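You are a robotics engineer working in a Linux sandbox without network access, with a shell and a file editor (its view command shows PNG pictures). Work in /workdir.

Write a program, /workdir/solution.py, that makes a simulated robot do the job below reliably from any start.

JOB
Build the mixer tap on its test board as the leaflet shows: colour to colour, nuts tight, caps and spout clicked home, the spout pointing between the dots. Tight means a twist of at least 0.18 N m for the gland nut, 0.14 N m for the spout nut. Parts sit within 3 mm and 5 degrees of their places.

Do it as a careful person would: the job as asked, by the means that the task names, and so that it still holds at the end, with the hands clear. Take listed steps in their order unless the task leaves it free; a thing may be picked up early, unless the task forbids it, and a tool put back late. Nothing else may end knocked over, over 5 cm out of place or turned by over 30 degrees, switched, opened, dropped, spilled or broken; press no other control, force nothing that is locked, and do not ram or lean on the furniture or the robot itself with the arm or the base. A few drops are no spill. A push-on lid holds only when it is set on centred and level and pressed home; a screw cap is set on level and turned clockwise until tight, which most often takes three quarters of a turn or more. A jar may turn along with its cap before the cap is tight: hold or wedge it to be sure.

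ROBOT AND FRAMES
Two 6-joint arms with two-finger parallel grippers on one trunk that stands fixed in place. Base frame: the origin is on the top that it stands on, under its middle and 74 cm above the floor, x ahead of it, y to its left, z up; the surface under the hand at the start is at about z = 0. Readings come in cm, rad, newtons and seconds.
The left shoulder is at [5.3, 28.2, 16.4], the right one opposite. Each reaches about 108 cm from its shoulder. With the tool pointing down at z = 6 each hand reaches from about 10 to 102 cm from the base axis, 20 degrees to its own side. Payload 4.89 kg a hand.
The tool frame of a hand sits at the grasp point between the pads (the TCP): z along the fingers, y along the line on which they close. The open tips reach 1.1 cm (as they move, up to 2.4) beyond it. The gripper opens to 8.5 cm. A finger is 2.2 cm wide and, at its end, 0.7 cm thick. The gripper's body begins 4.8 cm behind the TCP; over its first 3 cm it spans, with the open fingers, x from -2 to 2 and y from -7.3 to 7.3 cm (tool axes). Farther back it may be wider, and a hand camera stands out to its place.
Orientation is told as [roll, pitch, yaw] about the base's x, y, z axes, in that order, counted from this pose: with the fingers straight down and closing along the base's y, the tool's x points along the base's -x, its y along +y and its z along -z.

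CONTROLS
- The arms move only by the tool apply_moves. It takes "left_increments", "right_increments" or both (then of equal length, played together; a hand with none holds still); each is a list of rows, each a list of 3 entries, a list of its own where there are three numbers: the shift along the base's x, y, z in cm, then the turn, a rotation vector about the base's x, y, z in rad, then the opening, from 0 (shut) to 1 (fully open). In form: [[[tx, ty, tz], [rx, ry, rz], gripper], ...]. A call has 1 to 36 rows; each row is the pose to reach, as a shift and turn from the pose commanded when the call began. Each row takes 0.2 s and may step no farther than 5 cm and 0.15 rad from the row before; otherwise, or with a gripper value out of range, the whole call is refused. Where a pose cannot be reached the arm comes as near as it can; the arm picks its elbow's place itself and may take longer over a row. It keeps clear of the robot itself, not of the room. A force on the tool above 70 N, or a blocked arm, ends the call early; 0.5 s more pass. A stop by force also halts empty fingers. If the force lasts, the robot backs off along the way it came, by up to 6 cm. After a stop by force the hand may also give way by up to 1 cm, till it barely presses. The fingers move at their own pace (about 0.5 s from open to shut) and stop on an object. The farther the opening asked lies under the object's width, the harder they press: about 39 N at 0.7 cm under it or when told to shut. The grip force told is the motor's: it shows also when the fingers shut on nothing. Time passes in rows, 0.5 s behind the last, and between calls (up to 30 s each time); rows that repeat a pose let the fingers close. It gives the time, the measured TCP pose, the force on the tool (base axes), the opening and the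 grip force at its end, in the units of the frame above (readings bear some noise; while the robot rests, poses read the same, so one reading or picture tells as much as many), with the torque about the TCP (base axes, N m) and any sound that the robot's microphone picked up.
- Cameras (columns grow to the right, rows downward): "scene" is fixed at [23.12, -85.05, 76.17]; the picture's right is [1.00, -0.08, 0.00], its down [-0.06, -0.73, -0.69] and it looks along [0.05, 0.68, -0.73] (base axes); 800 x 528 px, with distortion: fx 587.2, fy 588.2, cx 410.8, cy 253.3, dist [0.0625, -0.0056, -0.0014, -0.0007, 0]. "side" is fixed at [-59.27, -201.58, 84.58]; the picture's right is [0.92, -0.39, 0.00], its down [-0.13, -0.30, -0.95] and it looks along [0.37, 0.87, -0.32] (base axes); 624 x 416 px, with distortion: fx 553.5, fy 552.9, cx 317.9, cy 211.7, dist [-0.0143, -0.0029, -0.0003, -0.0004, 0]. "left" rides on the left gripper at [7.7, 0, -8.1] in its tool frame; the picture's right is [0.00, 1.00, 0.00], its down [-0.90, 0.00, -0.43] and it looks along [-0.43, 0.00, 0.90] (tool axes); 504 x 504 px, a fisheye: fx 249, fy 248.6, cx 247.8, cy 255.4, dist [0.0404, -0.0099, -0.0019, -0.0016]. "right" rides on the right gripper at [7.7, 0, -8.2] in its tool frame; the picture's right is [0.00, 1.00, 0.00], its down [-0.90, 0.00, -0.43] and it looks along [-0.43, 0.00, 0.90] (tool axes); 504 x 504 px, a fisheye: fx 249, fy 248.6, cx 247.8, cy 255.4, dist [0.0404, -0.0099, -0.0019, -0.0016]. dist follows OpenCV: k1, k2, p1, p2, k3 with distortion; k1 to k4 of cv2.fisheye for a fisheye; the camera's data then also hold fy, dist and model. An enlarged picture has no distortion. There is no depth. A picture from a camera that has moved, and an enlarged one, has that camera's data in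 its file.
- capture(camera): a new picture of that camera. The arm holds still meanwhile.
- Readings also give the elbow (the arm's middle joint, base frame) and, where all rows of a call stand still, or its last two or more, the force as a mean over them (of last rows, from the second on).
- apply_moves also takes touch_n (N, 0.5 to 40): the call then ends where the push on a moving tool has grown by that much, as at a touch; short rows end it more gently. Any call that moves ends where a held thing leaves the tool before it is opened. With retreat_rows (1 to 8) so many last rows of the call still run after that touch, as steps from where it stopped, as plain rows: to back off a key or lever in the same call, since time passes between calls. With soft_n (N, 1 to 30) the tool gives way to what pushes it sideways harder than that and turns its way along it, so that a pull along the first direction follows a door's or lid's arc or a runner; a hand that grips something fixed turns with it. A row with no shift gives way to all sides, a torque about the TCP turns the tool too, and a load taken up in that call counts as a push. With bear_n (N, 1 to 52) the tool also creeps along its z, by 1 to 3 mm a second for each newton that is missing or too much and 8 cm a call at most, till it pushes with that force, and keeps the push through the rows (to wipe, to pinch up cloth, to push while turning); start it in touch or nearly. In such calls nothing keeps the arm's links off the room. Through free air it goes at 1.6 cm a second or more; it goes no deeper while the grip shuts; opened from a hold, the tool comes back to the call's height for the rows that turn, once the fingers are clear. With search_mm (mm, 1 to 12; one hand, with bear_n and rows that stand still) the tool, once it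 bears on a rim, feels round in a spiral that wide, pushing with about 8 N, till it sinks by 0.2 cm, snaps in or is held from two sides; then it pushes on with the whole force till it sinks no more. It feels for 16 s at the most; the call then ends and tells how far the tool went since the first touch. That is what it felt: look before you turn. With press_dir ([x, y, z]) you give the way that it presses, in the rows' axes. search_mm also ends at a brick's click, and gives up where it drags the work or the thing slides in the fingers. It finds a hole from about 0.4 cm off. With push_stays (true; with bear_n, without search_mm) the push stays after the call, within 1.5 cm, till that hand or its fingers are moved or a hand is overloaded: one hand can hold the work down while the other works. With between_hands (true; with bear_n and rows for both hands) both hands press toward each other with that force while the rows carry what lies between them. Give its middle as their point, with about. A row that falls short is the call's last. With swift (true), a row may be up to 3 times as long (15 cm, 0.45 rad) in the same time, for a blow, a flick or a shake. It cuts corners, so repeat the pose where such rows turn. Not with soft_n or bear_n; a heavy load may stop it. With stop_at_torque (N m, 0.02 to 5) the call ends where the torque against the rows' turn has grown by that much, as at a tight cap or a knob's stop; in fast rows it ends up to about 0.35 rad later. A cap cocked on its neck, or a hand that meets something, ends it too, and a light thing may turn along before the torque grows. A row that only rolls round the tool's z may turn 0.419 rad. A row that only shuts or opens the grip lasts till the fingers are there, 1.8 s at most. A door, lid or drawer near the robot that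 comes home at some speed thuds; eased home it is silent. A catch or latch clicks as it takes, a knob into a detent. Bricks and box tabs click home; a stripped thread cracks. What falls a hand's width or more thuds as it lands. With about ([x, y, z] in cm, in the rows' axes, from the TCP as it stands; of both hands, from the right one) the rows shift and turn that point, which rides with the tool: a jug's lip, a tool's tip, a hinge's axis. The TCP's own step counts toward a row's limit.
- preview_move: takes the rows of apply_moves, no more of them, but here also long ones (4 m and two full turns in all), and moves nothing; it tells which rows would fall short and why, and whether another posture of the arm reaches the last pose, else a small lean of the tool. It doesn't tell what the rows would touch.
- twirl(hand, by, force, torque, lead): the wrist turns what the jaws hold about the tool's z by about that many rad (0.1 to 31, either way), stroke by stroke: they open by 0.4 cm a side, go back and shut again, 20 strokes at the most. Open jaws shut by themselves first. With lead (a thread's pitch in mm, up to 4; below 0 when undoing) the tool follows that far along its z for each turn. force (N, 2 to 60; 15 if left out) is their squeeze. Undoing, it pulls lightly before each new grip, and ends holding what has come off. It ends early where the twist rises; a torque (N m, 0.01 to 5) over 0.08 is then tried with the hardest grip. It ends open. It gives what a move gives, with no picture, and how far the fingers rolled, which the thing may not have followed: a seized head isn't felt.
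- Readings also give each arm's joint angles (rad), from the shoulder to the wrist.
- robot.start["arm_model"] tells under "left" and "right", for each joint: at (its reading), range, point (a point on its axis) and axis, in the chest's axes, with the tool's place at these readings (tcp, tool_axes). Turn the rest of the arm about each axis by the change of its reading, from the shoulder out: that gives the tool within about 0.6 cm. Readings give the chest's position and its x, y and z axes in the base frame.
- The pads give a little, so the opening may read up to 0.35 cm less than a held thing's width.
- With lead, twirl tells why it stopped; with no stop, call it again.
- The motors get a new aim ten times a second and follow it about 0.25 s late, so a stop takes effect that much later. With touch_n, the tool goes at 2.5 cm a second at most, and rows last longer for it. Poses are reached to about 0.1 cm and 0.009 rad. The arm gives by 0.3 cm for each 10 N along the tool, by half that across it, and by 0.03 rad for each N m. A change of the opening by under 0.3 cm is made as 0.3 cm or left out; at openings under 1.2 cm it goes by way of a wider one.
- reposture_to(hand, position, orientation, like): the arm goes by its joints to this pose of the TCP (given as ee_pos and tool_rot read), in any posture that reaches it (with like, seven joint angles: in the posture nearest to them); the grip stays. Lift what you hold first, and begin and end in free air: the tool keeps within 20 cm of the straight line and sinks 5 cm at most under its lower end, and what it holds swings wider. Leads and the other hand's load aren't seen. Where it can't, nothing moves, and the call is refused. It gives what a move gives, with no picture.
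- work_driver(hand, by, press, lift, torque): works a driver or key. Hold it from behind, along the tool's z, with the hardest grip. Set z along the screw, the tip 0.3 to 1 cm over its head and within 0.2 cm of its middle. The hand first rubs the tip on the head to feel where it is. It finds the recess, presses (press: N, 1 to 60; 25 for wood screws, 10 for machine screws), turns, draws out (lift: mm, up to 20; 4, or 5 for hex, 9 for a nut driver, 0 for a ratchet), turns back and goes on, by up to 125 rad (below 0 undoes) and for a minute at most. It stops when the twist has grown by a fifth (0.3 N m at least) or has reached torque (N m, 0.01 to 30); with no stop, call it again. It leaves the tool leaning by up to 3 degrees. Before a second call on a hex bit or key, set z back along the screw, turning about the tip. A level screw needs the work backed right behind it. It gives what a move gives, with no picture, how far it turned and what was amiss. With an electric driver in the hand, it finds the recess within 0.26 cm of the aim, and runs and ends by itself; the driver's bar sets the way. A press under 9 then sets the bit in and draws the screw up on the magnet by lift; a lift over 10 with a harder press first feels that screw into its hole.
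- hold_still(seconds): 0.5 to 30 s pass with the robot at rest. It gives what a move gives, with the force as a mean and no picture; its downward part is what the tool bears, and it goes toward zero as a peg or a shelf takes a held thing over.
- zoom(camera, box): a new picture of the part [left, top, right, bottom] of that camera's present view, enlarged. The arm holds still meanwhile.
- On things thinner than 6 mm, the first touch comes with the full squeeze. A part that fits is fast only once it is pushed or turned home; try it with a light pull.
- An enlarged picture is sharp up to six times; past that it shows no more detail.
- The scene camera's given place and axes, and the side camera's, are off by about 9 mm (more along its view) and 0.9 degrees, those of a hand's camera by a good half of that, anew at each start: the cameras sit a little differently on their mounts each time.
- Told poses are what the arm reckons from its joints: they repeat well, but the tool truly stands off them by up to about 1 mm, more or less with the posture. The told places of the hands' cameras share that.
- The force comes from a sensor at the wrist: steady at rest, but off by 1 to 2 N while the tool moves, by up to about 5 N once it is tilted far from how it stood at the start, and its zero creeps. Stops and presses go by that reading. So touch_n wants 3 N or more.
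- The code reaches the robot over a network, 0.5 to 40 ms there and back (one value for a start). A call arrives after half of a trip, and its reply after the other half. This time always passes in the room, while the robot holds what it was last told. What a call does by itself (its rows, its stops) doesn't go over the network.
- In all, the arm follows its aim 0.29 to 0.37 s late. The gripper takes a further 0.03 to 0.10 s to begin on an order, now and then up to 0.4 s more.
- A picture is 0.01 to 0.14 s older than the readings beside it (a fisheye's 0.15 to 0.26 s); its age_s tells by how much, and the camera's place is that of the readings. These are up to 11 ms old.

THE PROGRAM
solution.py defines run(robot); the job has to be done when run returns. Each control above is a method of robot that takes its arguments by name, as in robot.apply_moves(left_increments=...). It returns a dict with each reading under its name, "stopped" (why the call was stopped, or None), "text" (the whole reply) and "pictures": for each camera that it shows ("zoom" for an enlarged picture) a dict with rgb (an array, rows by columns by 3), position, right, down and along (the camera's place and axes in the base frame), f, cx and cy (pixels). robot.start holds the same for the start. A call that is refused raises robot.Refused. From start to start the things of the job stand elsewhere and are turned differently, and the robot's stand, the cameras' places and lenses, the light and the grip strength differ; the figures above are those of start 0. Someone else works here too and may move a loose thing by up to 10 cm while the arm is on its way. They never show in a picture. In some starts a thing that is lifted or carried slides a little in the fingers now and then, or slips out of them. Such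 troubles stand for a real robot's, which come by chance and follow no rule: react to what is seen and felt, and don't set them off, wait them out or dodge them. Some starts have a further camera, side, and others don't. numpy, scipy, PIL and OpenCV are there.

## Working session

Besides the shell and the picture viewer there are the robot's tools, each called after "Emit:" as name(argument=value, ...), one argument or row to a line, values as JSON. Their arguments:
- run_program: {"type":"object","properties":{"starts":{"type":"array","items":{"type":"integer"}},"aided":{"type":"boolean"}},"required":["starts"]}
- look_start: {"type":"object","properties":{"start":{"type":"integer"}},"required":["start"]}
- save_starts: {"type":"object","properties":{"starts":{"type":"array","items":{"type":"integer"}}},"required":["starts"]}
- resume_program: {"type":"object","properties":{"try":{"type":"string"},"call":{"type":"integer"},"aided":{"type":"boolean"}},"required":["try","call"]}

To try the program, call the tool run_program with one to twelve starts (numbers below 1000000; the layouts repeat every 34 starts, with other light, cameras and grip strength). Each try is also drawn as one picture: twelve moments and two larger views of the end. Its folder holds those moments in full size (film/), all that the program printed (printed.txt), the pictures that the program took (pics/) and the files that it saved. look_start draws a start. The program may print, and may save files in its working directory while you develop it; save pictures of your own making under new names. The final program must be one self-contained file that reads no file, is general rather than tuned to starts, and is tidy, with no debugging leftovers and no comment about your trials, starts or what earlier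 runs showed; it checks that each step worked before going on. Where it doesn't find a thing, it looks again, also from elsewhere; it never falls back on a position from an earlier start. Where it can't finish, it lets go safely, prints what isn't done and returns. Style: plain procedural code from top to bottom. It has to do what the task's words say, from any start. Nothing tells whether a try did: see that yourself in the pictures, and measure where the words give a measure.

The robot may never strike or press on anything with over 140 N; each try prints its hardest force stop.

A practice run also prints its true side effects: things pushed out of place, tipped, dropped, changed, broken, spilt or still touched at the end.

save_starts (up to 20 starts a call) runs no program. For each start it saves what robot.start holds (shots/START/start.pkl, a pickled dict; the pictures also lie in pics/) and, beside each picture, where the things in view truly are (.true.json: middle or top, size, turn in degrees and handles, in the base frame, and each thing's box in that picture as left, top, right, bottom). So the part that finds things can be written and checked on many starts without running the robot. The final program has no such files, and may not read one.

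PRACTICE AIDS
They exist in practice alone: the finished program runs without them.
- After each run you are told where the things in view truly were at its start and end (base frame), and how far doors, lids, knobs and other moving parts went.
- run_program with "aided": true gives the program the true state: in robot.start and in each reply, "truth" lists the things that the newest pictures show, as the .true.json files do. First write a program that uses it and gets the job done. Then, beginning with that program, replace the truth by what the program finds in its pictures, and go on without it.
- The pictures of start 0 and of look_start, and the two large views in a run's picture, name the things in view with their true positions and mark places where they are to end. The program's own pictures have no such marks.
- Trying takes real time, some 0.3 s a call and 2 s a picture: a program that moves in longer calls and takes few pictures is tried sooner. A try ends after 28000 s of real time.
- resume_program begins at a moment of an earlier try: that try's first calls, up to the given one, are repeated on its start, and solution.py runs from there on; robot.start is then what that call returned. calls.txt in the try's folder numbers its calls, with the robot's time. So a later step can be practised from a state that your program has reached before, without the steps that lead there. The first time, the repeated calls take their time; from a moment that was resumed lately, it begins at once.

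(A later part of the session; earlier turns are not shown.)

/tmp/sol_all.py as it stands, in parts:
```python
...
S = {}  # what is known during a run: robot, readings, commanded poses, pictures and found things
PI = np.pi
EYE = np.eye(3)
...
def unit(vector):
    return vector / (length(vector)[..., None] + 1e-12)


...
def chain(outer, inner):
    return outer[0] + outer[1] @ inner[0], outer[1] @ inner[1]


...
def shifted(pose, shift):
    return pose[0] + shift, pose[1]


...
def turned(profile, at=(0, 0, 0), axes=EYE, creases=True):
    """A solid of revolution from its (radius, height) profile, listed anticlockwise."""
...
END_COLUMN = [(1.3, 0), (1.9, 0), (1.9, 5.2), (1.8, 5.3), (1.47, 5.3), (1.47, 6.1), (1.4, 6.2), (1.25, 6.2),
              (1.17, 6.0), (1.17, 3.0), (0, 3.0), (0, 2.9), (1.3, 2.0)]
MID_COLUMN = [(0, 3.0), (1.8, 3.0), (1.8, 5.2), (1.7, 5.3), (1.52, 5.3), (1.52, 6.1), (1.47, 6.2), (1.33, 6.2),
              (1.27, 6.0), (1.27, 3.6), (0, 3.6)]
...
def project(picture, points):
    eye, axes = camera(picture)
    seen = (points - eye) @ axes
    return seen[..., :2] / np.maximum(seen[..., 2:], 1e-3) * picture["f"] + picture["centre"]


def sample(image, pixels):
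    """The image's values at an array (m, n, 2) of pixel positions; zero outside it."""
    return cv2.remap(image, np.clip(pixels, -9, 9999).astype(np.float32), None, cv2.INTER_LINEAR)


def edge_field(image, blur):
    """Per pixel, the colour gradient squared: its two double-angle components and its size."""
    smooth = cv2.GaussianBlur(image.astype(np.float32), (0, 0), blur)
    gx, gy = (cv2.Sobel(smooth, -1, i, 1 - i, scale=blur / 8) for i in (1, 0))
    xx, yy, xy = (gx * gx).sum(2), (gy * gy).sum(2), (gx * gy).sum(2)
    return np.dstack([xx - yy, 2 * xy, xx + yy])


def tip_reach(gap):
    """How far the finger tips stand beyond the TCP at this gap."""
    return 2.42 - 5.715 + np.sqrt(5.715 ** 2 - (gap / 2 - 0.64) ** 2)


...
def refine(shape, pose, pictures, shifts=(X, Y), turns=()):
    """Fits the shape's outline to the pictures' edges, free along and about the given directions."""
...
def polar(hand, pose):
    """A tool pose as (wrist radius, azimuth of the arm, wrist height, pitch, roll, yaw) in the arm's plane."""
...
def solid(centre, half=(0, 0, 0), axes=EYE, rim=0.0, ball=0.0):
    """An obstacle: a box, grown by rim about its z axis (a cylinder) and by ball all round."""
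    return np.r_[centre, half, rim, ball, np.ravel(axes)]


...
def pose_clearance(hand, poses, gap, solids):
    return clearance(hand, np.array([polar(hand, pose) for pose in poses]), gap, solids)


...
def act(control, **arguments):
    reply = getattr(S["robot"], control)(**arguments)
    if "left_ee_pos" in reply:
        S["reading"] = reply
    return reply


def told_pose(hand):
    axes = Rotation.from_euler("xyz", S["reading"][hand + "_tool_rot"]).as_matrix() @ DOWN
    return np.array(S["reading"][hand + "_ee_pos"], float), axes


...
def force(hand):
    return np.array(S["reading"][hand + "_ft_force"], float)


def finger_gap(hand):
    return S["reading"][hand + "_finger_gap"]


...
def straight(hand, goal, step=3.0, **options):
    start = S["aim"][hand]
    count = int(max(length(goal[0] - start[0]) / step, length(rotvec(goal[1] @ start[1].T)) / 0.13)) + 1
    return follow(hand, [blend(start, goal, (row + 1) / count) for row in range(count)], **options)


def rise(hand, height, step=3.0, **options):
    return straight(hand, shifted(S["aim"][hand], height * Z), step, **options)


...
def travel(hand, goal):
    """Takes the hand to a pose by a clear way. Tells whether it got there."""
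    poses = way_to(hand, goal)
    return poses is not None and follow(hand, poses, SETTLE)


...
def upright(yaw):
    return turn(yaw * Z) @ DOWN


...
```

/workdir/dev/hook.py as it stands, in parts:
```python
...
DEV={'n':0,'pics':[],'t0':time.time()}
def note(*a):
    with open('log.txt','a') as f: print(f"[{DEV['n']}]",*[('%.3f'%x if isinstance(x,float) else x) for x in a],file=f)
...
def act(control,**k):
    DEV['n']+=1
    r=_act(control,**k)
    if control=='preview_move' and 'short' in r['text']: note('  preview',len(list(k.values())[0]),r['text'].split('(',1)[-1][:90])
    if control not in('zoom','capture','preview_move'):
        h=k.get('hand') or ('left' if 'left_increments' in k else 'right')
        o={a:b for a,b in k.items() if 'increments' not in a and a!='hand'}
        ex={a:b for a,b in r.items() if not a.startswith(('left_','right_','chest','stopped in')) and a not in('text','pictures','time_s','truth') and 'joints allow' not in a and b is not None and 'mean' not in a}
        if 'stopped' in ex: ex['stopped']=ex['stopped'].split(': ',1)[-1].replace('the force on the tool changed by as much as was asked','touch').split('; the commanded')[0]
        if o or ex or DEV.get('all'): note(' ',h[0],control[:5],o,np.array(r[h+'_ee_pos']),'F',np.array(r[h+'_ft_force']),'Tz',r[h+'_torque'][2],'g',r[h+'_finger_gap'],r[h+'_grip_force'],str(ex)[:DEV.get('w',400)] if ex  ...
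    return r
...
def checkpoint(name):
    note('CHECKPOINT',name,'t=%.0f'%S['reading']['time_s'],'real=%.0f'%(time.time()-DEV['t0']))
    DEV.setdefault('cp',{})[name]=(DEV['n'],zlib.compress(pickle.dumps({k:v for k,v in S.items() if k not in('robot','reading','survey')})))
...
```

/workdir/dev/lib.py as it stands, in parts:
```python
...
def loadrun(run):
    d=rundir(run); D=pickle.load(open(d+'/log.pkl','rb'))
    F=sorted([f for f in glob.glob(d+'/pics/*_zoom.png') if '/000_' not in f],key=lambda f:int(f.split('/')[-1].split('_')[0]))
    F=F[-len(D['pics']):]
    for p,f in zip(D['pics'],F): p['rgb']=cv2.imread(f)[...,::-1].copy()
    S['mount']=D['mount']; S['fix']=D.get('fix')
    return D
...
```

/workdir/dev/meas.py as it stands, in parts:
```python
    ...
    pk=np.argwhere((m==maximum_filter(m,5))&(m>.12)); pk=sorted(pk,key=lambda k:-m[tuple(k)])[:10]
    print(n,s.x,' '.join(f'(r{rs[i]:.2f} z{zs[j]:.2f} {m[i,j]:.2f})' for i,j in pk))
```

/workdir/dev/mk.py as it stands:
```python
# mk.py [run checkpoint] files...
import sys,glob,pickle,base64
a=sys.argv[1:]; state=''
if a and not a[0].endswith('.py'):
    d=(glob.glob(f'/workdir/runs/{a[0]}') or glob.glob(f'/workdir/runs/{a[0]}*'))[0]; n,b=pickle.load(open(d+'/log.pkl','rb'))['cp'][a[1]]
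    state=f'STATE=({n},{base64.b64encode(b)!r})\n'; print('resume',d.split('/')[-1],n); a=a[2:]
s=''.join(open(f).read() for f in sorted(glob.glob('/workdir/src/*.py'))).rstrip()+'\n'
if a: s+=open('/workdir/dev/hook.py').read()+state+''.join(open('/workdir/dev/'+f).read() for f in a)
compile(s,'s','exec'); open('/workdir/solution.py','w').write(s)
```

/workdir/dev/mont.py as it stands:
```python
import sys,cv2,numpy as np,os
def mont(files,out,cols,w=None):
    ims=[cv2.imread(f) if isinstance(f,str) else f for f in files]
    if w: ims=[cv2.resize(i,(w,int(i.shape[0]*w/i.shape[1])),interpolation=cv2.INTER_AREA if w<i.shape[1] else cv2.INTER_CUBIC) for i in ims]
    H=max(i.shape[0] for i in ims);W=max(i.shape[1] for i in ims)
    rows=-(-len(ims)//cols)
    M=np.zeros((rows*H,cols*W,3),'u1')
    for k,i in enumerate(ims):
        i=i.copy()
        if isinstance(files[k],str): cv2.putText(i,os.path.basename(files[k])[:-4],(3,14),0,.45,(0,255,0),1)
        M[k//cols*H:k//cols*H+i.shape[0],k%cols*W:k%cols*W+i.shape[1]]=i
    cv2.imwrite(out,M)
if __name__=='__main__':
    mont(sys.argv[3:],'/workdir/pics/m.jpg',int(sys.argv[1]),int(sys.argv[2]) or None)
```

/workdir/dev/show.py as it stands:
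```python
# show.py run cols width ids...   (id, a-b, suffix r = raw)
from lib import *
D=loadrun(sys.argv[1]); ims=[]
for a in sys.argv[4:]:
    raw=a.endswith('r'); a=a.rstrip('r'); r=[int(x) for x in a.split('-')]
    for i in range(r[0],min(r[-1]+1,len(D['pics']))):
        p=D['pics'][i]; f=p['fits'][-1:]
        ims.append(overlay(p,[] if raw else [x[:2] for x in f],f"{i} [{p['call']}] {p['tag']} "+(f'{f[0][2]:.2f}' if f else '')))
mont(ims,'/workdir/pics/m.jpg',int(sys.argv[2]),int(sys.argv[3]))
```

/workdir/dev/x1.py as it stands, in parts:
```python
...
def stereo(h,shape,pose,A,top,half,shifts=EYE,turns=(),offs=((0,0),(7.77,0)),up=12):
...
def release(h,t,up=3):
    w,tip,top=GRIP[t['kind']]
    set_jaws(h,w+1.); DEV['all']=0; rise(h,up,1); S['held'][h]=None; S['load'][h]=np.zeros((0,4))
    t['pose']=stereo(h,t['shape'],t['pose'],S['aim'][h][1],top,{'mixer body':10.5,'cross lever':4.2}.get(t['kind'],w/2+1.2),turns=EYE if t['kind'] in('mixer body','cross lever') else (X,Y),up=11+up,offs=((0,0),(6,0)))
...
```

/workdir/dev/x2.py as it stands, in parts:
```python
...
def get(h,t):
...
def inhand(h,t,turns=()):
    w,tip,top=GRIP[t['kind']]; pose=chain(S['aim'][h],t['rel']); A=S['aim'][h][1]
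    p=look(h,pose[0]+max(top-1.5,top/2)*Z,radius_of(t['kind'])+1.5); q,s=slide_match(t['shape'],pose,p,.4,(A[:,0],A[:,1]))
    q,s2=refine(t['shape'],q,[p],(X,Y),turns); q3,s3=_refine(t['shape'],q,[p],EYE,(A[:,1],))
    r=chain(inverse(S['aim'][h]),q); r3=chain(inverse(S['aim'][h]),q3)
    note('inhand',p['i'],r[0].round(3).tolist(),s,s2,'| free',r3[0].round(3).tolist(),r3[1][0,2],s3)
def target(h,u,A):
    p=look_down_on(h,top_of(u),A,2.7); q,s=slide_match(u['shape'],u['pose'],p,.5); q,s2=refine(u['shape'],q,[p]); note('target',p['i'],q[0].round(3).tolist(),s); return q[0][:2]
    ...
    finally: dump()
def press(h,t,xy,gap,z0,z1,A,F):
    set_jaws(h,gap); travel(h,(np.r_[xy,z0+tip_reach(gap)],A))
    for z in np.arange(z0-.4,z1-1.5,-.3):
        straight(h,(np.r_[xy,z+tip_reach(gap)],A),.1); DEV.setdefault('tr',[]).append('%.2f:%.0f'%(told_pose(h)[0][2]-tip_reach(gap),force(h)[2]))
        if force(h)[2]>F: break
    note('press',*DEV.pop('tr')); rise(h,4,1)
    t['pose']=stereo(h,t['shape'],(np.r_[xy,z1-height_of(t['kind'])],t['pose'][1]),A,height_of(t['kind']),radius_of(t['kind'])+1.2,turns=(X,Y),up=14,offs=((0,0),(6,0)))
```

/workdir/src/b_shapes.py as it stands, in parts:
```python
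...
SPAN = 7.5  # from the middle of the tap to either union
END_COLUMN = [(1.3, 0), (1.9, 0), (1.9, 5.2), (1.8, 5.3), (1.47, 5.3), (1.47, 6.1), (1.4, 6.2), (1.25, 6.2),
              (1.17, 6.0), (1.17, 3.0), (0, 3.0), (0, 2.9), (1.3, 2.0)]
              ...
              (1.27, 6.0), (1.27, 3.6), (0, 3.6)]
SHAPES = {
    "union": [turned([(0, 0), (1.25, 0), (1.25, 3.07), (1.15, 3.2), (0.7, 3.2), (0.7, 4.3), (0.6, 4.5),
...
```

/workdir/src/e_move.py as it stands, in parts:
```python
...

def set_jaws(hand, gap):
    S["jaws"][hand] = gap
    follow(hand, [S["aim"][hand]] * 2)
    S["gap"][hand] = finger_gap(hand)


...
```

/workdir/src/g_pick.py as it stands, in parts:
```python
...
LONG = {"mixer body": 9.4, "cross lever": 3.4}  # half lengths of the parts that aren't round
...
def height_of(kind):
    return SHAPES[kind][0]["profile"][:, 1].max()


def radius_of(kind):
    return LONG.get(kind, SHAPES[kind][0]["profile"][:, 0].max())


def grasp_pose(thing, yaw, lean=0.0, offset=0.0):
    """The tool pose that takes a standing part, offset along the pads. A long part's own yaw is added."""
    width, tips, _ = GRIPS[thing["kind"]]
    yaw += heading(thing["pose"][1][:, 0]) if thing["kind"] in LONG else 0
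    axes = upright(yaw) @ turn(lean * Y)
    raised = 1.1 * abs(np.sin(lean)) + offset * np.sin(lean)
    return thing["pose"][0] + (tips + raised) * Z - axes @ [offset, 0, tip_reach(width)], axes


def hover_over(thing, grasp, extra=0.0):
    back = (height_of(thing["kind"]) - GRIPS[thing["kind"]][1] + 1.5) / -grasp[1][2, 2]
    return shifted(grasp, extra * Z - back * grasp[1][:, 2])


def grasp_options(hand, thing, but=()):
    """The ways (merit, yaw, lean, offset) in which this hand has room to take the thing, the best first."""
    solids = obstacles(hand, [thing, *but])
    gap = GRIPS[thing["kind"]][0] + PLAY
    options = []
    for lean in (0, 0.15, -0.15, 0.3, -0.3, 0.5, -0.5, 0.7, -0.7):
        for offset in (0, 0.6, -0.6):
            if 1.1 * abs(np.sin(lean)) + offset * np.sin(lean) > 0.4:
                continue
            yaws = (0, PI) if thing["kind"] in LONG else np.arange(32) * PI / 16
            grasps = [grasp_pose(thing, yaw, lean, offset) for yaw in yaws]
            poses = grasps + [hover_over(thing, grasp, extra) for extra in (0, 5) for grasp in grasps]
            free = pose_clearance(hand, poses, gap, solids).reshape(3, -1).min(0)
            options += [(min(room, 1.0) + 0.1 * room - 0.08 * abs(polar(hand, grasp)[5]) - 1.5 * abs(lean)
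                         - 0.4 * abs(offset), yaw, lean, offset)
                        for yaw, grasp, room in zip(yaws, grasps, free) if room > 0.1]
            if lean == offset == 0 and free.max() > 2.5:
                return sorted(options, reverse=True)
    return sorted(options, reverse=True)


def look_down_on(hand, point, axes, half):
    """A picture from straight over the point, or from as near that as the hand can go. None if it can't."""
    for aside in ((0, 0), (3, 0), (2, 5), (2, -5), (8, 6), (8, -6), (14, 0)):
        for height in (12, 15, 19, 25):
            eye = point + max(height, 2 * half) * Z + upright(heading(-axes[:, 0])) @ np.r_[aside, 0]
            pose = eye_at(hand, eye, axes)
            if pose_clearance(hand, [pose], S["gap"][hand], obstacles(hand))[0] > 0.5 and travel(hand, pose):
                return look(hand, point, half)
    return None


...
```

Emit:
resume_program(
  try="018_start0",
  call=259,
)

```text
start 0: the program ran to its end; ended at 528 s after 67 calls; force stops 0; side effects: none; picture: runs/019_start0/film.png
truly, at the start (base frame, cm): mixer body middle [12.0, 17.5, 3.1], turned -33.0 degrees; wall rose middle [17.7, -0.1, 0.8], turned -94.0 degrees; union seal middle [14.7, -34.5, 0.4], turned 27.0 degrees; red cartridge middle [36.6, -35.4, 3.5], turned -131.0 degrees; valve cover middle [53.6, 35.4, 1.0], turned 21.0 degrees; cross lever middle [44.2, -16.9, 0.9], turned -37.0 degrees; wall rose middle [19.1, -14.7, 0.8], turned -113.0 degrees; union seal middle [27.1, -19.0, 0.4], turned 171.0 degrees; blue cartridge middle [20.5, -36.6, 3.5], turned 2.0 degrees; valve cover middle [49.2, 7.5, 1.0], turned -40.0 degrees; cross lever middle [49.6, -30.8, 0.9], turned 83.0 degrees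; spout bush middle [40.4, -0.1, 1.6], turned -106.0 degrees; spout ring middle [37.0, -51.5, 0.4], turned 130.0 degrees; gland nut middle [34.9, 14.5, 0.7], turned -84.0 degrees; red index cap middle [47.6, 26.2, 0.6], turned 12.0 degrees; gland nut middle [39.6, 32.3, 0.7], turned 68.0 degrees
truly, at the end (base frame, cm): mixer body middle [31.5, 0.1, 6.7], turned -90.0 degrees; wall rose middle [31.5, 7.6, 2.6], turned -150.0 degrees; red cartridge middle [36.6, -35.4, 3.5], turned -131.0 degrees; valve cover middle [53.6, 35.4, 1.0], turned 21.0 degrees; cross lever middle [44.2, -16.9, 0.9], turned -37.0 degrees; wall rose middle [31.6, -7.5, 2.6], turned -151.0 degrees; union seal middle [31.5, 7.6, 5.4], turned 106.0 degrees; blue cartridge middle [20.5, -36.6, 3.5], turned 2.0 degrees; valve cover middle [49.2, 7.5, 1.0], turned -40.0 degrees; cross lever middle [49.6, -30.8, 0.9], turned 83.0 degrees; spout bush middle [40.4, -0.1, 1.6], turned -106.0 degrees; spout ring middle [37.0, -51.5, 0.4], turned 130.0 degrees; gland nut middle [34.9, 14.5, 0.7], turned -84.0 degrees; red index cap middle [47.6, 26.2, 0.6], turned 12.0 degrees; gland nut middle [39.6, 32.3, 0.7], turned 68.0 degrees; spout nut middle [41.3, -5.9, 1.0], turned -165.0 degrees
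```

```bash
cd /workdir && cut -c1-200 runs/019_start0/log.txt | tail -40; python dev/show.py last 5 260 4-5 8-15
```

```text
[265] stereo None [0, 1] [31.548, 7.516, 1.827] tilt [0.0, 0.0] 0.602 0.354
[271] stereo None [2, 3] [31.631, -7.499, 1.508] tilt [0.0, 0.0] 0.577 0.195
[275] [-0.02  0.06 -0.01] [0.008, 0.003, -0.001] 0.114
[290] 6.33:-4 6.04:-5 5.69:-5 5.39:-5 5.10:-5 4.79:-5 4.50:-5 4.18:-5 3.88:-5 3.69:-1 3.68:5 3.68:12 3.68:22 3.67:29 3.61:35 [-6.5  6.9 34.9]
[299] stereo None [6, 7] [31.541, 0.109, 3.661] tilt [0.006, -0.003] 0.665 0.369
[299] CHECKPOINT body t=487 real=155
```

View /workdir/pics/m.jpg

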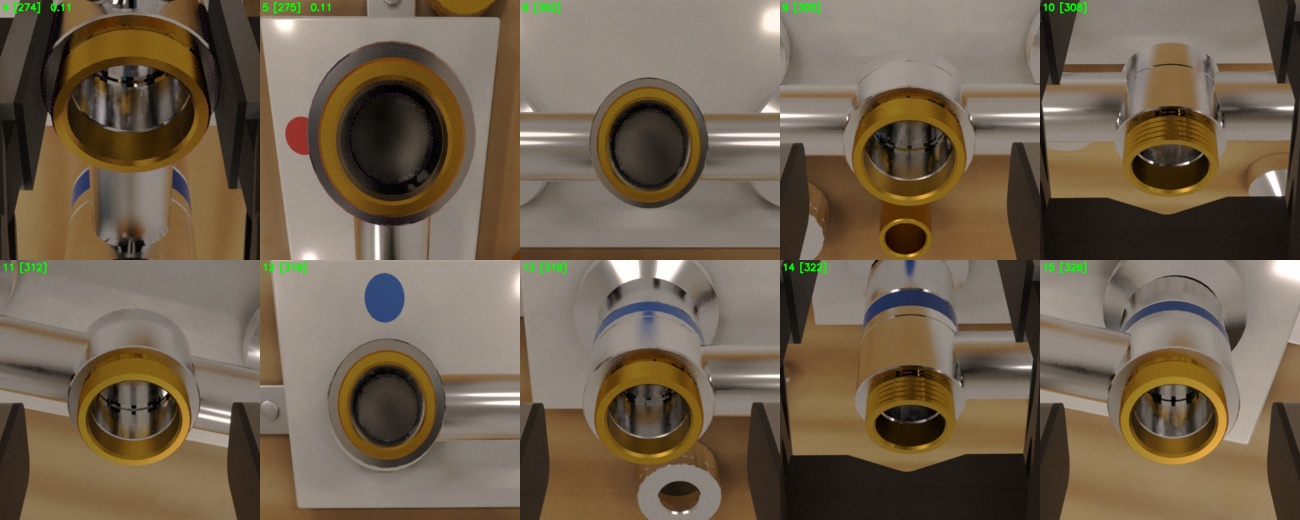

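```bash
cd /workdir && cat >> dev/lib.py <<'EOF'
def profile(V,c,rs,zs,n=12,z0=0):
    from scipy.ndimage import maximum_filter
    a=np.linspace(0,2*PI,72,endpoint=False); R,Zz,A=np.meshgrid(rs,zs,a,indexing='ij'); out=[]
    for p in V:
        uv=project(p,np.stack([c[0]+R*np.cos(A),c[1]+R*np.sin(A),Zz+z0],-1)); t=unit(np.roll(uv,1,2)-np.roll(uv,-1,2))
        f=sample(edge_field(p['rgb'],1.),uv.reshape(-1,72,2)).reshape(*R.shape,3)
        out.append(np.maximum((-f[...,0]*(t[...,0]**2-t[...,1]**2)-f[...,1]*2*t[...,0]*t[...,1])/(f[...,2]+60),0).mean(-1))
    m=np.mean(out,0); pk=sorted(np.argwhere(m==maximum_filter(m,5)),key=lambda k:-m[tuple(k)])[:n]
    return ' '.join(f'(r{rs[i]:.2f} z{zs[j]:.2f} {m[i,j]:.2f})' for i,j in pk)
EOF
cat > dev/t11.py <<'EOF'
from lib import *
D=loadrun('019'); P=D['pics']
for ids,y,prof in(((8,9,10,11),0,MID_COLUMN),((12,13,14,15),-7.5,END_COLUMN)):
    V=[P[i] for i in ids]; q,s=refine([turned(prof)],(np.array([31.54,y+.1,3.6]),EYE),V,EYE); print(q[0],s)
    print(profile(V,q[0],np.arange(.8,2.1,.02),np.arange(-.2,6.5,.03),16,3.6))
EOF
python dev/t11.py
```

```text
[31.564  0.076  3.603] 0.07382497498194189
(r1.28 z6.04 0.55) (r1.52 z6.16 0.52) (r1.32 z6.16 0.50) (r1.88 z5.38 0.48) (r1.62 z5.50 0.47) (r1.30 z5.26 0.44) (r1.18 z5.44 0.44) (r1.24 z5.38 0.44) (r1.58 z5.80 0.41) (r1.06 z5.62 0.40) (r1.58 z5.89 0.40) (r1.38 z5.02 0.37) (r1.70 z4.99 0.36) (r1.78 z5.77 0.35) (r1.66 z5.14 0.34) (r1.40 z6.25 0.33)
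[31.536 -7.446  3.621] 0.1921933315236537
(r1.16 z6.04 0.65) (r1.22 z6.13 0.58) (r1.88 z5.32 0.55) (r1.46 z6.16 0.53) (r1.56 z5.50 0.48) (r1.22 z5.23 0.48) (r1.14 z5.35 0.48) (r1.88 z2.89 0.46) (r1.94 z2.26 0.46) (r1.54 z5.74 0.42) (r1.52 z5.86 0.41) (r0.94 z5.65 0.39) (r1.82 z5.68 0.37) (r1.60 z5.08 0.37) (r1.32 z5.08 0.37) (r1.64 z4.90 0.36)
```

```bash
cd /workdir && python - <<'EOF'
s=open('src/b_shapes.py').read()
a=s.index('END_COLUMN ='); b=s.index('SHAPES =')
s=s[:a]+'''END_COLUMN = [(1.3, 0), (1.9, 0), (1.9, 5.3), (1.54, 5.3), (1.54, 5.9), (1.46, 6.18), (1.22, 6.18), (1.16, 6.05),
              (1.16, 3.0), (0, 3.0), (0, 2.8), (1.3, 2.2)]
MID_COLUMN = [(0, 2.9), (1.9, 2.9), (1.9, 5.3), (1.6, 5.3), (1.6, 5.9), (1.52, 6.18), (1.33, 6.18), (1.27, 6.05),
              (1.27, 3.6), (0, 3.6)]
'''+s[b:]
open('src/b_shapes.py','w').write(s)
s=open('dev/x2.py').read()
s+='''def trace(h,t,xy,A,entry,F,d=.3):
    assert travel(h,(np.r_[xy,entry+1.2]-A@t['rel'][0],A)); inhand(h,t); tr=[]
    for z in np.arange(entry,entry-7,-d):
        straight(h,(np.r_[xy,z]-A@t['rel'][0],A),.1,settle=0)
        if force(h)[2]>1.5 or tr: tr.append('%.2f:%.0f'%(chain(told_pose(h),t['rel'])[0][2],force(h)[2]))
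        if force(h)[2]>F: break
    note('trace',*tr,force(h)); t['pose']=chain(told_pose(h),t['rel'])
def column(h,y,A):
    b=S['things'][6]['pose']; u=dict(kind='mixer body',shape=[turned(END_COLUMN if y else MID_COLUMN)],pose=(np.r_[b[0][0],b[0][1]+y,3.6],EYE)); return target(h,u,A)
def screw(h,t,torque):
    DEV['w']=700
    for i in range(4):
        r=act('twirl',hand=h,by=8,force=20,torque=torque,lead=1.5)
        if i==0: note(r['text'][-900:])
        if r['stopped']: break
    act('hold_still',seconds=1); S['aim'][h]=told_pose(h); S['gap'][h]=S['jaws'][h]=finger_gap(h); t['pose']=chain(told_pose(h),t['rel'])
'''
open('dev/x2.py','w').write(s)
EOF
cat > dev/x3.py <<'EOF'
def go(T):
    h='right'
    for t,y in((T[7],7.5),(T[8],-7.5)):
        A=upright(0)@get(h,t); trace(h,t,column(h,y,A),A,9.9,12); rise(h,.4,.2); release(h,t,3); checkpoint(f'cart{y}')
    t=T[9]; A=upright(0)@get(h,t); trace(h,t,column(h,7.5,A),A,13.7,6); checkpoint('nut on'); screw(h,t,.3); release(h,t,5); checkpoint('nut')
EOF
python dev/mk.py 019 body x1.py x2.py x3.py
```

```text
resume 019_start0 299
```

Emit:
resume_program(
  try="019_start0",
  call=299,
)

```text
start 0: the program ran to its end; ended at 674 s after 119 calls; force stops 0; side effects: none; picture: runs/020_start0/film.png
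truly, at the start (base frame, cm): mixer body middle [12.0, 17.5, 3.1], turned -33.0 degrees; wall rose middle [17.7, -0.1, 0.8], turned -94.0 degrees; union seal middle [14.7, -34.5, 0.4], turned 27.0 degrees; red cartridge middle [36.6, -35.4, 3.5], turned -131.0 degrees; valve cover middle [53.6, 35.4, 1.0], turned 21.0 degrees; cross lever middle [44.2, -16.9, 0.9], turned -37.0 degrees; wall rose middle [19.1, -14.7, 0.8], turned -113.0 degrees; union seal middle [27.1, -19.0, 0.4], turned 171.0 degrees; blue cartridge middle [20.5, -36.6, 3.5], turned 2.0 degrees; valve cover middle [49.2, 7.5, 1.0], turned -40.0 degrees; cross lever middle [49.6, -30.8, 0.9], turned 83.0 degrees; spout bush middle [40.4, -0.1, 1.6], turned -106.0 degrees; spout ring middle [37.0, -51.5, 0.4], turned 130.0 degrees; gland nut middle [34.9, 14.5, 0.7], turned -84.0 degrees; red index cap middle [47.6, 26.2, 0.6], turned 12.0 degrees; gland nut middle [39.6, 32.3, 0.7], turned 68.0 degrees
truly, at the end (base frame, cm): mixer body middle [31.5, 0.1, 6.7], turned -90.0 degrees; wall rose middle [31.5, 7.6, 2.6], turned -150.0 degrees; red cartridge middle [31.5, 7.7, 12.8], turned -120.0 degrees; valve cover middle [53.6, 35.4, 1.0], turned 21.0 degrees; cross lever middle [44.2, -16.9, 0.9], turned -37.0 degrees; wall rose middle [31.6, -7.5, 2.6], turned -151.0 degrees; blue cartridge middle [31.6, -7.4, 12.5], turned -55.0 degrees; valve cover middle [49.2, 7.5, 1.0], turned -40.0 degrees; cross lever middle [49.6, -30.8, 0.9], turned 83.0 degrees; spout bush middle [40.4, -0.1, 1.6], turned -106.0 degrees; spout ring middle [37.0, -51.5, 0.4], turned 130.0 degrees; gland nut middle [34.9, 14.5, 0.7], turned -84.0 degrees; red index cap middle [47.6, 26.2, 0.6], turned 12.0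 degrees; gland nut middle [39.6, 32.3, 0.7], turned 68.0 degrees; blue index cap middle [31.0, 25.2, 0.6], turned -90.0 degrees; spout nut middle [41.3, -5.9, 1.0], turned -165.0 degrees
```

```bash
cd /workdir && cut -c1-600 runs/020_start0/log.txt | grep -v '^left_\|^right_\|^chest' | tail -50; python dev/show.py last 6 220 0-20
```

```text
[305] grasp [0.77 6.09 0.   0.  ]
[313] measure cartridge [0, 1] [36.633, -35.382, -0.062] [0.0, 0.0] 0.754
[315]   r apply {'touch_n': 5} [ 36.66 -35.4    7.05] F [ 0.1 -0.6  1.1] Tz 0.030 g 1.990 0.100 
[317] hold [0.0, 0.0, 7.115] 0.790 38.800 [-0.3 -0.6 -0.5]
[321] target 2 [31.528, 7.601, 3.6] 0.819
[324] inhand 3 [0.043, 0.034, 7.115] 0.606 0.360 | free [0.028, 0.024, 7.391] -0.039 0.426
[329] trace 9.41:2 9.41:10 9.26:12 [-1.  -2.2 12.5]
[338] stereo cartridge [4, 5] [31.513, 7.639, 9.225] tilt [0.004, 0.005] 0.800 0.461
[338] CHECKPOINT cart7.5 t=560 real=143
[340] grasp [0.24 0.98 0.3  0.  ]
[348] measure cartridge [6, 7] [20.492, -36.587, -0.064] [0.0, 0.0] 0.710
[350]   r apply {'touch_n': 5} [ 20.89 -36.     7.32] F [ 0.5 -0.2  1. ] Tz 0.030 g 2.090 0.000 
[352] hold [-1.485, 0.0, 7.216] 0.790 39.300 [ 0.3 -0.7 -0.2]
[355] target 8 [31.517, -7.431, 3.6] 0.822
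[358] inhand 9 [-1.491, 0.02, 7.214] 0.819 0.446 | free [-1.6, 0.014, 7.409] 0.293 0.649
[364] trace 9.45:3 9.42:12 9.12:12 8.94:14 [ 0.3 -0.7 13.8]
[373] stereo cartridge [10, 11] [31.513, -7.418, 8.934] tilt [0.005, 0.005] 0.873 0.534
[373] CHECKPOINT cart-7.5 t=612 real=192
[375] grasp [0.57 4.71 0.   0.  ]
[382] measure gland nut [12, 13] [34.905, 14.529, -0.067] [0.0, 0.0] 0.741
[384]   r apply {'touch_n': 5} [34.96 14.57  2.69] F [ 0.  -0.2  1.7] Tz 0.040 g 4.970 0.400 {'stopped': 'touch'}
[388] moved [34.81 14.53  0.  ]
[390] grasp [0.57 4.71 0.   0.  ]
[397] measure gland nut [15, 16] [34.911, 14.524, -0.064] [0.0, 0.0] 0.751
[399]   r apply {'touch_n': 5} [34.97 14.55  2.67] F [-0.2 -0.8  1.7] Tz -0.010 g 4.970 0.100 {'stopped': 'touch'}
[403] moved [34.82 14.52  0.  ]
[405] grasp [0.57 4.71 0.   0.  ]
[412] measure gland nut [18, 19] [34.924, 14.549, -0.018] [0.0, 0.0] 0.751
[414]   r apply {'touch_n': 5} [34.99 14.6   2.67] F [ 0.7 -0.3  1.4] Tz -0.010 g 4.970 0.000 {'stopped': 'touch'}
[418] moved [34.83 14.55  0.  ]
[418] obot); go(S['things'])
                         ~~^^^^^^^^^^^^^
  File "solution.py", line 829, in go
    t=T[9]; A=upright(0)@get(h,t); trace(h,t,column(h,7.5,A),A,13.7,6); checkpoint('nut on'); screw(h,t,.3); release(h,t,5); checkpoint('nut')
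                         ~~~^^^^^
  File "solution.py", line 789, in get
    t['rel']=t['hold']; note('hold',t['hold'][0].round(3).tolist(),finger_gap(h),S['reading'][h+'_grip_force'],force(h)); return turn(g[2]*Y)
             ~^^^^^^^^
KeyError: 'hold'
```

View /workdir/pics/m.jpg

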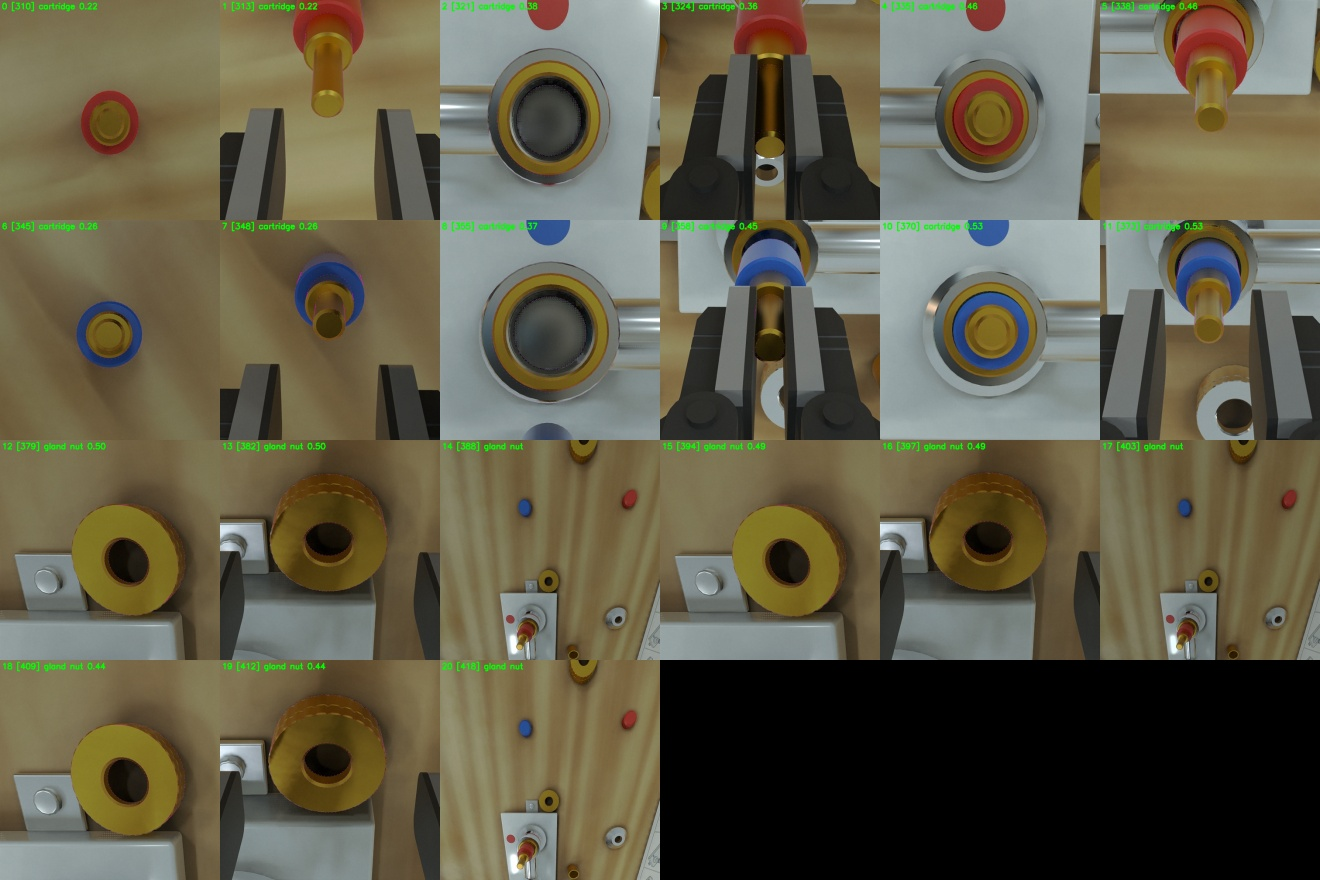

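```bash
cd /workdir && python - <<'EOF'
s=open('src/g_pick.py').read()
s=s.replace("lean=0.0, offset=0.0):","lean=0.0, offset=0.0, high=False):").replace('''    raised = 1.1 *''','''    tips = height_of(thing["kind"]) - 0.5 if high else tips
    raised = 1.1 *''')
a=s.index("    for lean in (0, 0.15"); b=s.index("def look_down_on")
s=s[:a]+'''    yaws = (0, PI) if thing["kind"] in LONG else np.arange(32) * PI / 16
    manners = [(lean, offset, False) for lean in (0, 0.15, -0.15, 0.3, -0.3, 0.5, -0.5, 0.7, -0.7)
               for offset in (0, 0.6, -0.6) if 1.1 * abs(np.sin(lean)) + offset * np.sin(lean) < 0.4]
    manners += [(0, 0, True)] * int(1.3 < height_of(thing["kind"]) < 2.1 and "nut" in thing["kind"])
    for lean, offset, high in manners:
        grasps = [grasp_pose(thing, yaw, lean, offset, high) for yaw in yaws]
        poses = grasps + [hover_over(thing, grasp, extra) for extra in (0, 5) for grasp in grasps]
        free = pose_clearance(hand, poses, gap, solids).reshape(3, -1).min(0)
        awkward = 1.5 * abs(lean) + 0.4 * abs(offset) + 0.3 * high
        options += [(min(room, 1.0) + 0.1 * room - 0.08 * abs(polar(hand, grasp)[5]) - awkward, yaw, lean, offset, high)
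                    for yaw, grasp, room in zip(yaws, grasps, free) if room > 0.1]
        if not awkward and free.max() > 2.5:
            break
    return sorted(options, reverse=True)


'''+s[b:]
open('src/g_pick.py','w').write(s)
s=open('src/e_move.py').read()
s=s.replace('''def set_jaws(''','''def push(hand, stop, limit):
    """Pushes down step by step, giving way sideways, till the TCP stands firm near the height stop or the push
    reaches the limit. Eases off again and gives how far over that height it ended."""
    rest, height = force(hand), told_pose(hand)[0][2]
    for _ in range(40):
        give = np.clip(0.012 * (force(hand) - rest), -0.1, 0.1) * [1, 1, 0]
        moved = straight(hand, shifted(S["aim"][hand], give - 0.25 * Z), 0.13, settle=0)
        before, height = height, told_pose(hand)[0][2]
        load = (force(hand) - rest)[2]
        firm = before - height < 0.07 and height < stop + 0.15 and load > 0.4 * limit
        if not moved or firm or load > limit or height < stop - 0.3:
            break
    rise(hand, max(height - S["aim"][hand][0][2] - 0.05, 0), 0.3)
    return height - stop


def set_jaws(''')
open('src/e_move.py','w').write(s)
s=open('dev/hook.py').read()
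s+='''_push=push
def push(h,stop,limit):
    DEV['tr']=[]; r=_push(h,stop,limit); note('push',stop,limit,'->',r,*DEV.pop('tr')); return r
'''
s=s.replace("        if 'stopped' in ex:","        if 'tr' in DEV: DEV['tr'].append('%.2f:%.0f'%(r[h+'_ee_pos'][2],r[h+'_ft_force'][2])+('(%.0f)'%np.hypot(*r[h+'_ft_force'][:2]) if np.hypot(*r[h+'_ft_force'][:2])>4 else ''))\n        if 'stopped' in ex:")
open('dev/hook.py','w').write(s)
s=open('dev/x2.py').read()
a=s.index('def press'); b=s.index('def trace')
s=s[:a]+'''def press(h,t,gap,z0,z1,F):
    A=upright(0); xy=t['pose'][0][:2]; set_jaws(h,gap); travel(h,(np.r_[xy,z0+tip_reach(gap)],A)); straight(h,(np.r_[xy,z1+tip_reach(gap)],A),.15,touch_n=3)
    d=push(h,z1+tip_reach(gap),F); rise(h,3,1); H=height_of(t['kind'])
    t['pose']=stereo(h,t['shape'],(np.r_[xy,z1+d-H],t['pose'][1]),A,H,radius_of(t['kind'])+1.2,turns=(X,Y),up=13,offs=((0,0),(6,0)))
'''+s[b:]
open('dev/x2.py','w').write(s)
EOF
cat > dev/x3.py <<'EOF'
def go(T):
    h='right'; S['fixtures'].append(solid((31,0,.3),(1.2,14.8,.3)))
    for t in T[7:9]: press(h,t,0,17.5,13.3,40)
    checkpoint('carts')
    t=T[9]; A=upright(0)@get(h,t); trace(h,t,column(h,7.5,A),A,13.7,6); checkpoint('nut on'); screw(h,t,.3); release(h,t,5); checkpoint('nut')
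EOF
python dev/mk.py 020 cart-7.5 x1.py x2.py x3.py
```

```text
resume 020_start0 373
```

Emit:
resume_program(
  try="020_start0",
  call=373,
)

```text
start 0: the program ran to its end; ended at 707 s after 72 calls; force stops 0; side effects: tap nut red is still touched; picture: runs/021_start0/film.png
truly, at the start (base frame, cm): mixer body middle [12.0, 17.5, 3.1], turned -33.0 degrees; wall rose middle [17.7, -0.1, 0.8], turned -94.0 degrees; union seal middle [14.7, -34.5, 0.4], turned 27.0 degrees; red cartridge middle [36.6, -35.4, 3.5], turned -131.0 degrees; valve cover middle [53.6, 35.4, 1.0], turned 21.0 degrees; cross lever middle [44.2, -16.9, 0.9], turned -37.0 degrees; wall rose middle [19.1, -14.7, 0.8], turned -113.0 degrees; union seal middle [27.1, -19.0, 0.4], turned 171.0 degrees; blue cartridge middle [20.5, -36.6, 3.5], turned 2.0 degrees; valve cover middle [49.2, 7.5, 1.0], turned -40.0 degrees; cross lever middle [49.6, -30.8, 0.9], turned 83.0 degrees; spout bush middle [40.4, -0.1, 1.6], turned -106.0 degrees; spout ring middle [37.0, -51.5, 0.4], turned 130.0 degrees; gland nut middle [34.9, 14.5, 0.7], turned -84.0 degrees; red index cap middle [47.6, 26.2, 0.6], turned 12.0 degrees; gland nut middle [39.6, 32.3, 0.7], turned 68.0 degrees
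truly, at the end (base frame, cm): mixer body middle [31.5, 0.1, 6.7], turned -90.0 degrees; wall rose middle [31.5, 7.6, 2.6], turned -150.0 degrees; red cartridge middle [31.5, 7.6, 10.5], turned -120.0 degrees; valve cover middle [53.6, 35.4, 1.0], turned 21.0 degrees; cross lever middle [44.2, -16.9, 0.9], turned -37.0 degrees; wall rose middle [31.6, -7.5, 2.6], turned -151.0 degrees; blue cartridge middle [31.5, -7.3, 10.5], turned -54.0 degrees; valve cover middle [49.2, 7.5, 1.0], turned -40.0 degrees; cross lever middle [49.6, -30.8, 0.9], turned 83.0 degrees; spout bush middle [40.4, -0.1, 1.6], turned -106.0 degrees; spout ring middle [37.0, -51.5, 0.4], turned 130.0 degrees; gland nut middle [39.3, 7.6, 11.3], turned 6.0 degrees; red index cap middle [47.6, 26.2, 0.6], turned 12.0 degrees; gland nut middle [39.6, 32.3, 0.7], turned 68.0 degrees; blue index cap middle [31.0, 25.2, 0.6], turned -90.0 degrees; spout nut middle [41.3, -5.9, 1.0], turned -165.0 degrees
```

```bash
cd /workdir && cut -c1-600 runs/021_start0/log.txt | grep -v '^left_\|^right_\|^chest' | tail -50; python dev/show.py last 5 220 2-11
```

```text
[377]   r apply {'touch_n': 3} [31.49  7.65 18.7 ] F [0.6 0.4 1.7] Tz 0.020 g 0.000 31.500 {'stopped': 'touch'}
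[395] push 15.684 40 -> 0.656 18.70:6 18.69:12 18.48:12 18.37:14 18.28:20 17.99:16 17.81:19 17.55:19 17.36:19 17.10:20 16.82:20 16.61:20 16.35:21 16.35:26 16.35:32 16.35:36 16.34:43 16.38:4
[402] stereo None [0, 1] [31.532, 7.643, 6.93] tilt [-0.006, -0.007] 0.583 0.387
[406]   r apply {'touch_n': 3} [31.53 -7.36 18.39] F [ 0.4 -0.2  1.1] Tz 0.010 g 0.000 31.100 {'stopped': 'touch'}
[422] push 15.684 40 -> 0.676 18.38:6 18.36:13 18.34:18 18.16:18 17.81:18 17.57:18 17.38:19 17.09:19 16.88:19 16.58:19 16.38:19 16.36:26 16.36:32 16.36:39(5) 16.36:44(4) 16.35:4
[429] stereo None [2, 3] [31.588, -7.36, 6.945] tilt [-0.004, 0.0] 0.738 0.313
[429] CHECKPOINT carts t=682 real=230
[431] grasp [0.02 4.71 0.   0.   1.  ]
[438] measure gland nut [4, 5] [34.902, 14.517, -0.084] [0.0, 0.0] 0.729
[440]   r apply {'touch_n': 5} [34.87 14.5   3.12] F [ 0.6 -0.2  0.7] Tz 0.030 g 4.920 0.100 
[442] hold [0.0, 0.0, 3.185] 3.770 36.700 [ 0.3 -0.4 -0.4]
[445] target 6 [31.558, 7.601, 3.6] 0.710
[445] S['things'])
                         ~~^^^^^^^^^^^^^
  File "solution.py", line 847, in go
    t=T[9]; A=upright(0)@get(h,t); trace(h,t,column(h,7.5,A),A,13.7,6); checkpoint('nut on'); screw(h,t,.3); release(h,t,5); checkpoint('nut')
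                                   ~~~~~^^^^^^^^^^^^^^^^^^^^^^^^^^^^^^
  File "solution.py", line 828, in trace
    assert travel(h,(np.r_[xy,entry+1.2]-A@t['rel'][0],A)); inhand(h,t); tr=[]
           ~~~~~~^^^^^^^^^^^^^^^^^^^^^^^^^^^^^^^^^^^^^^^^^
AssertionError
```

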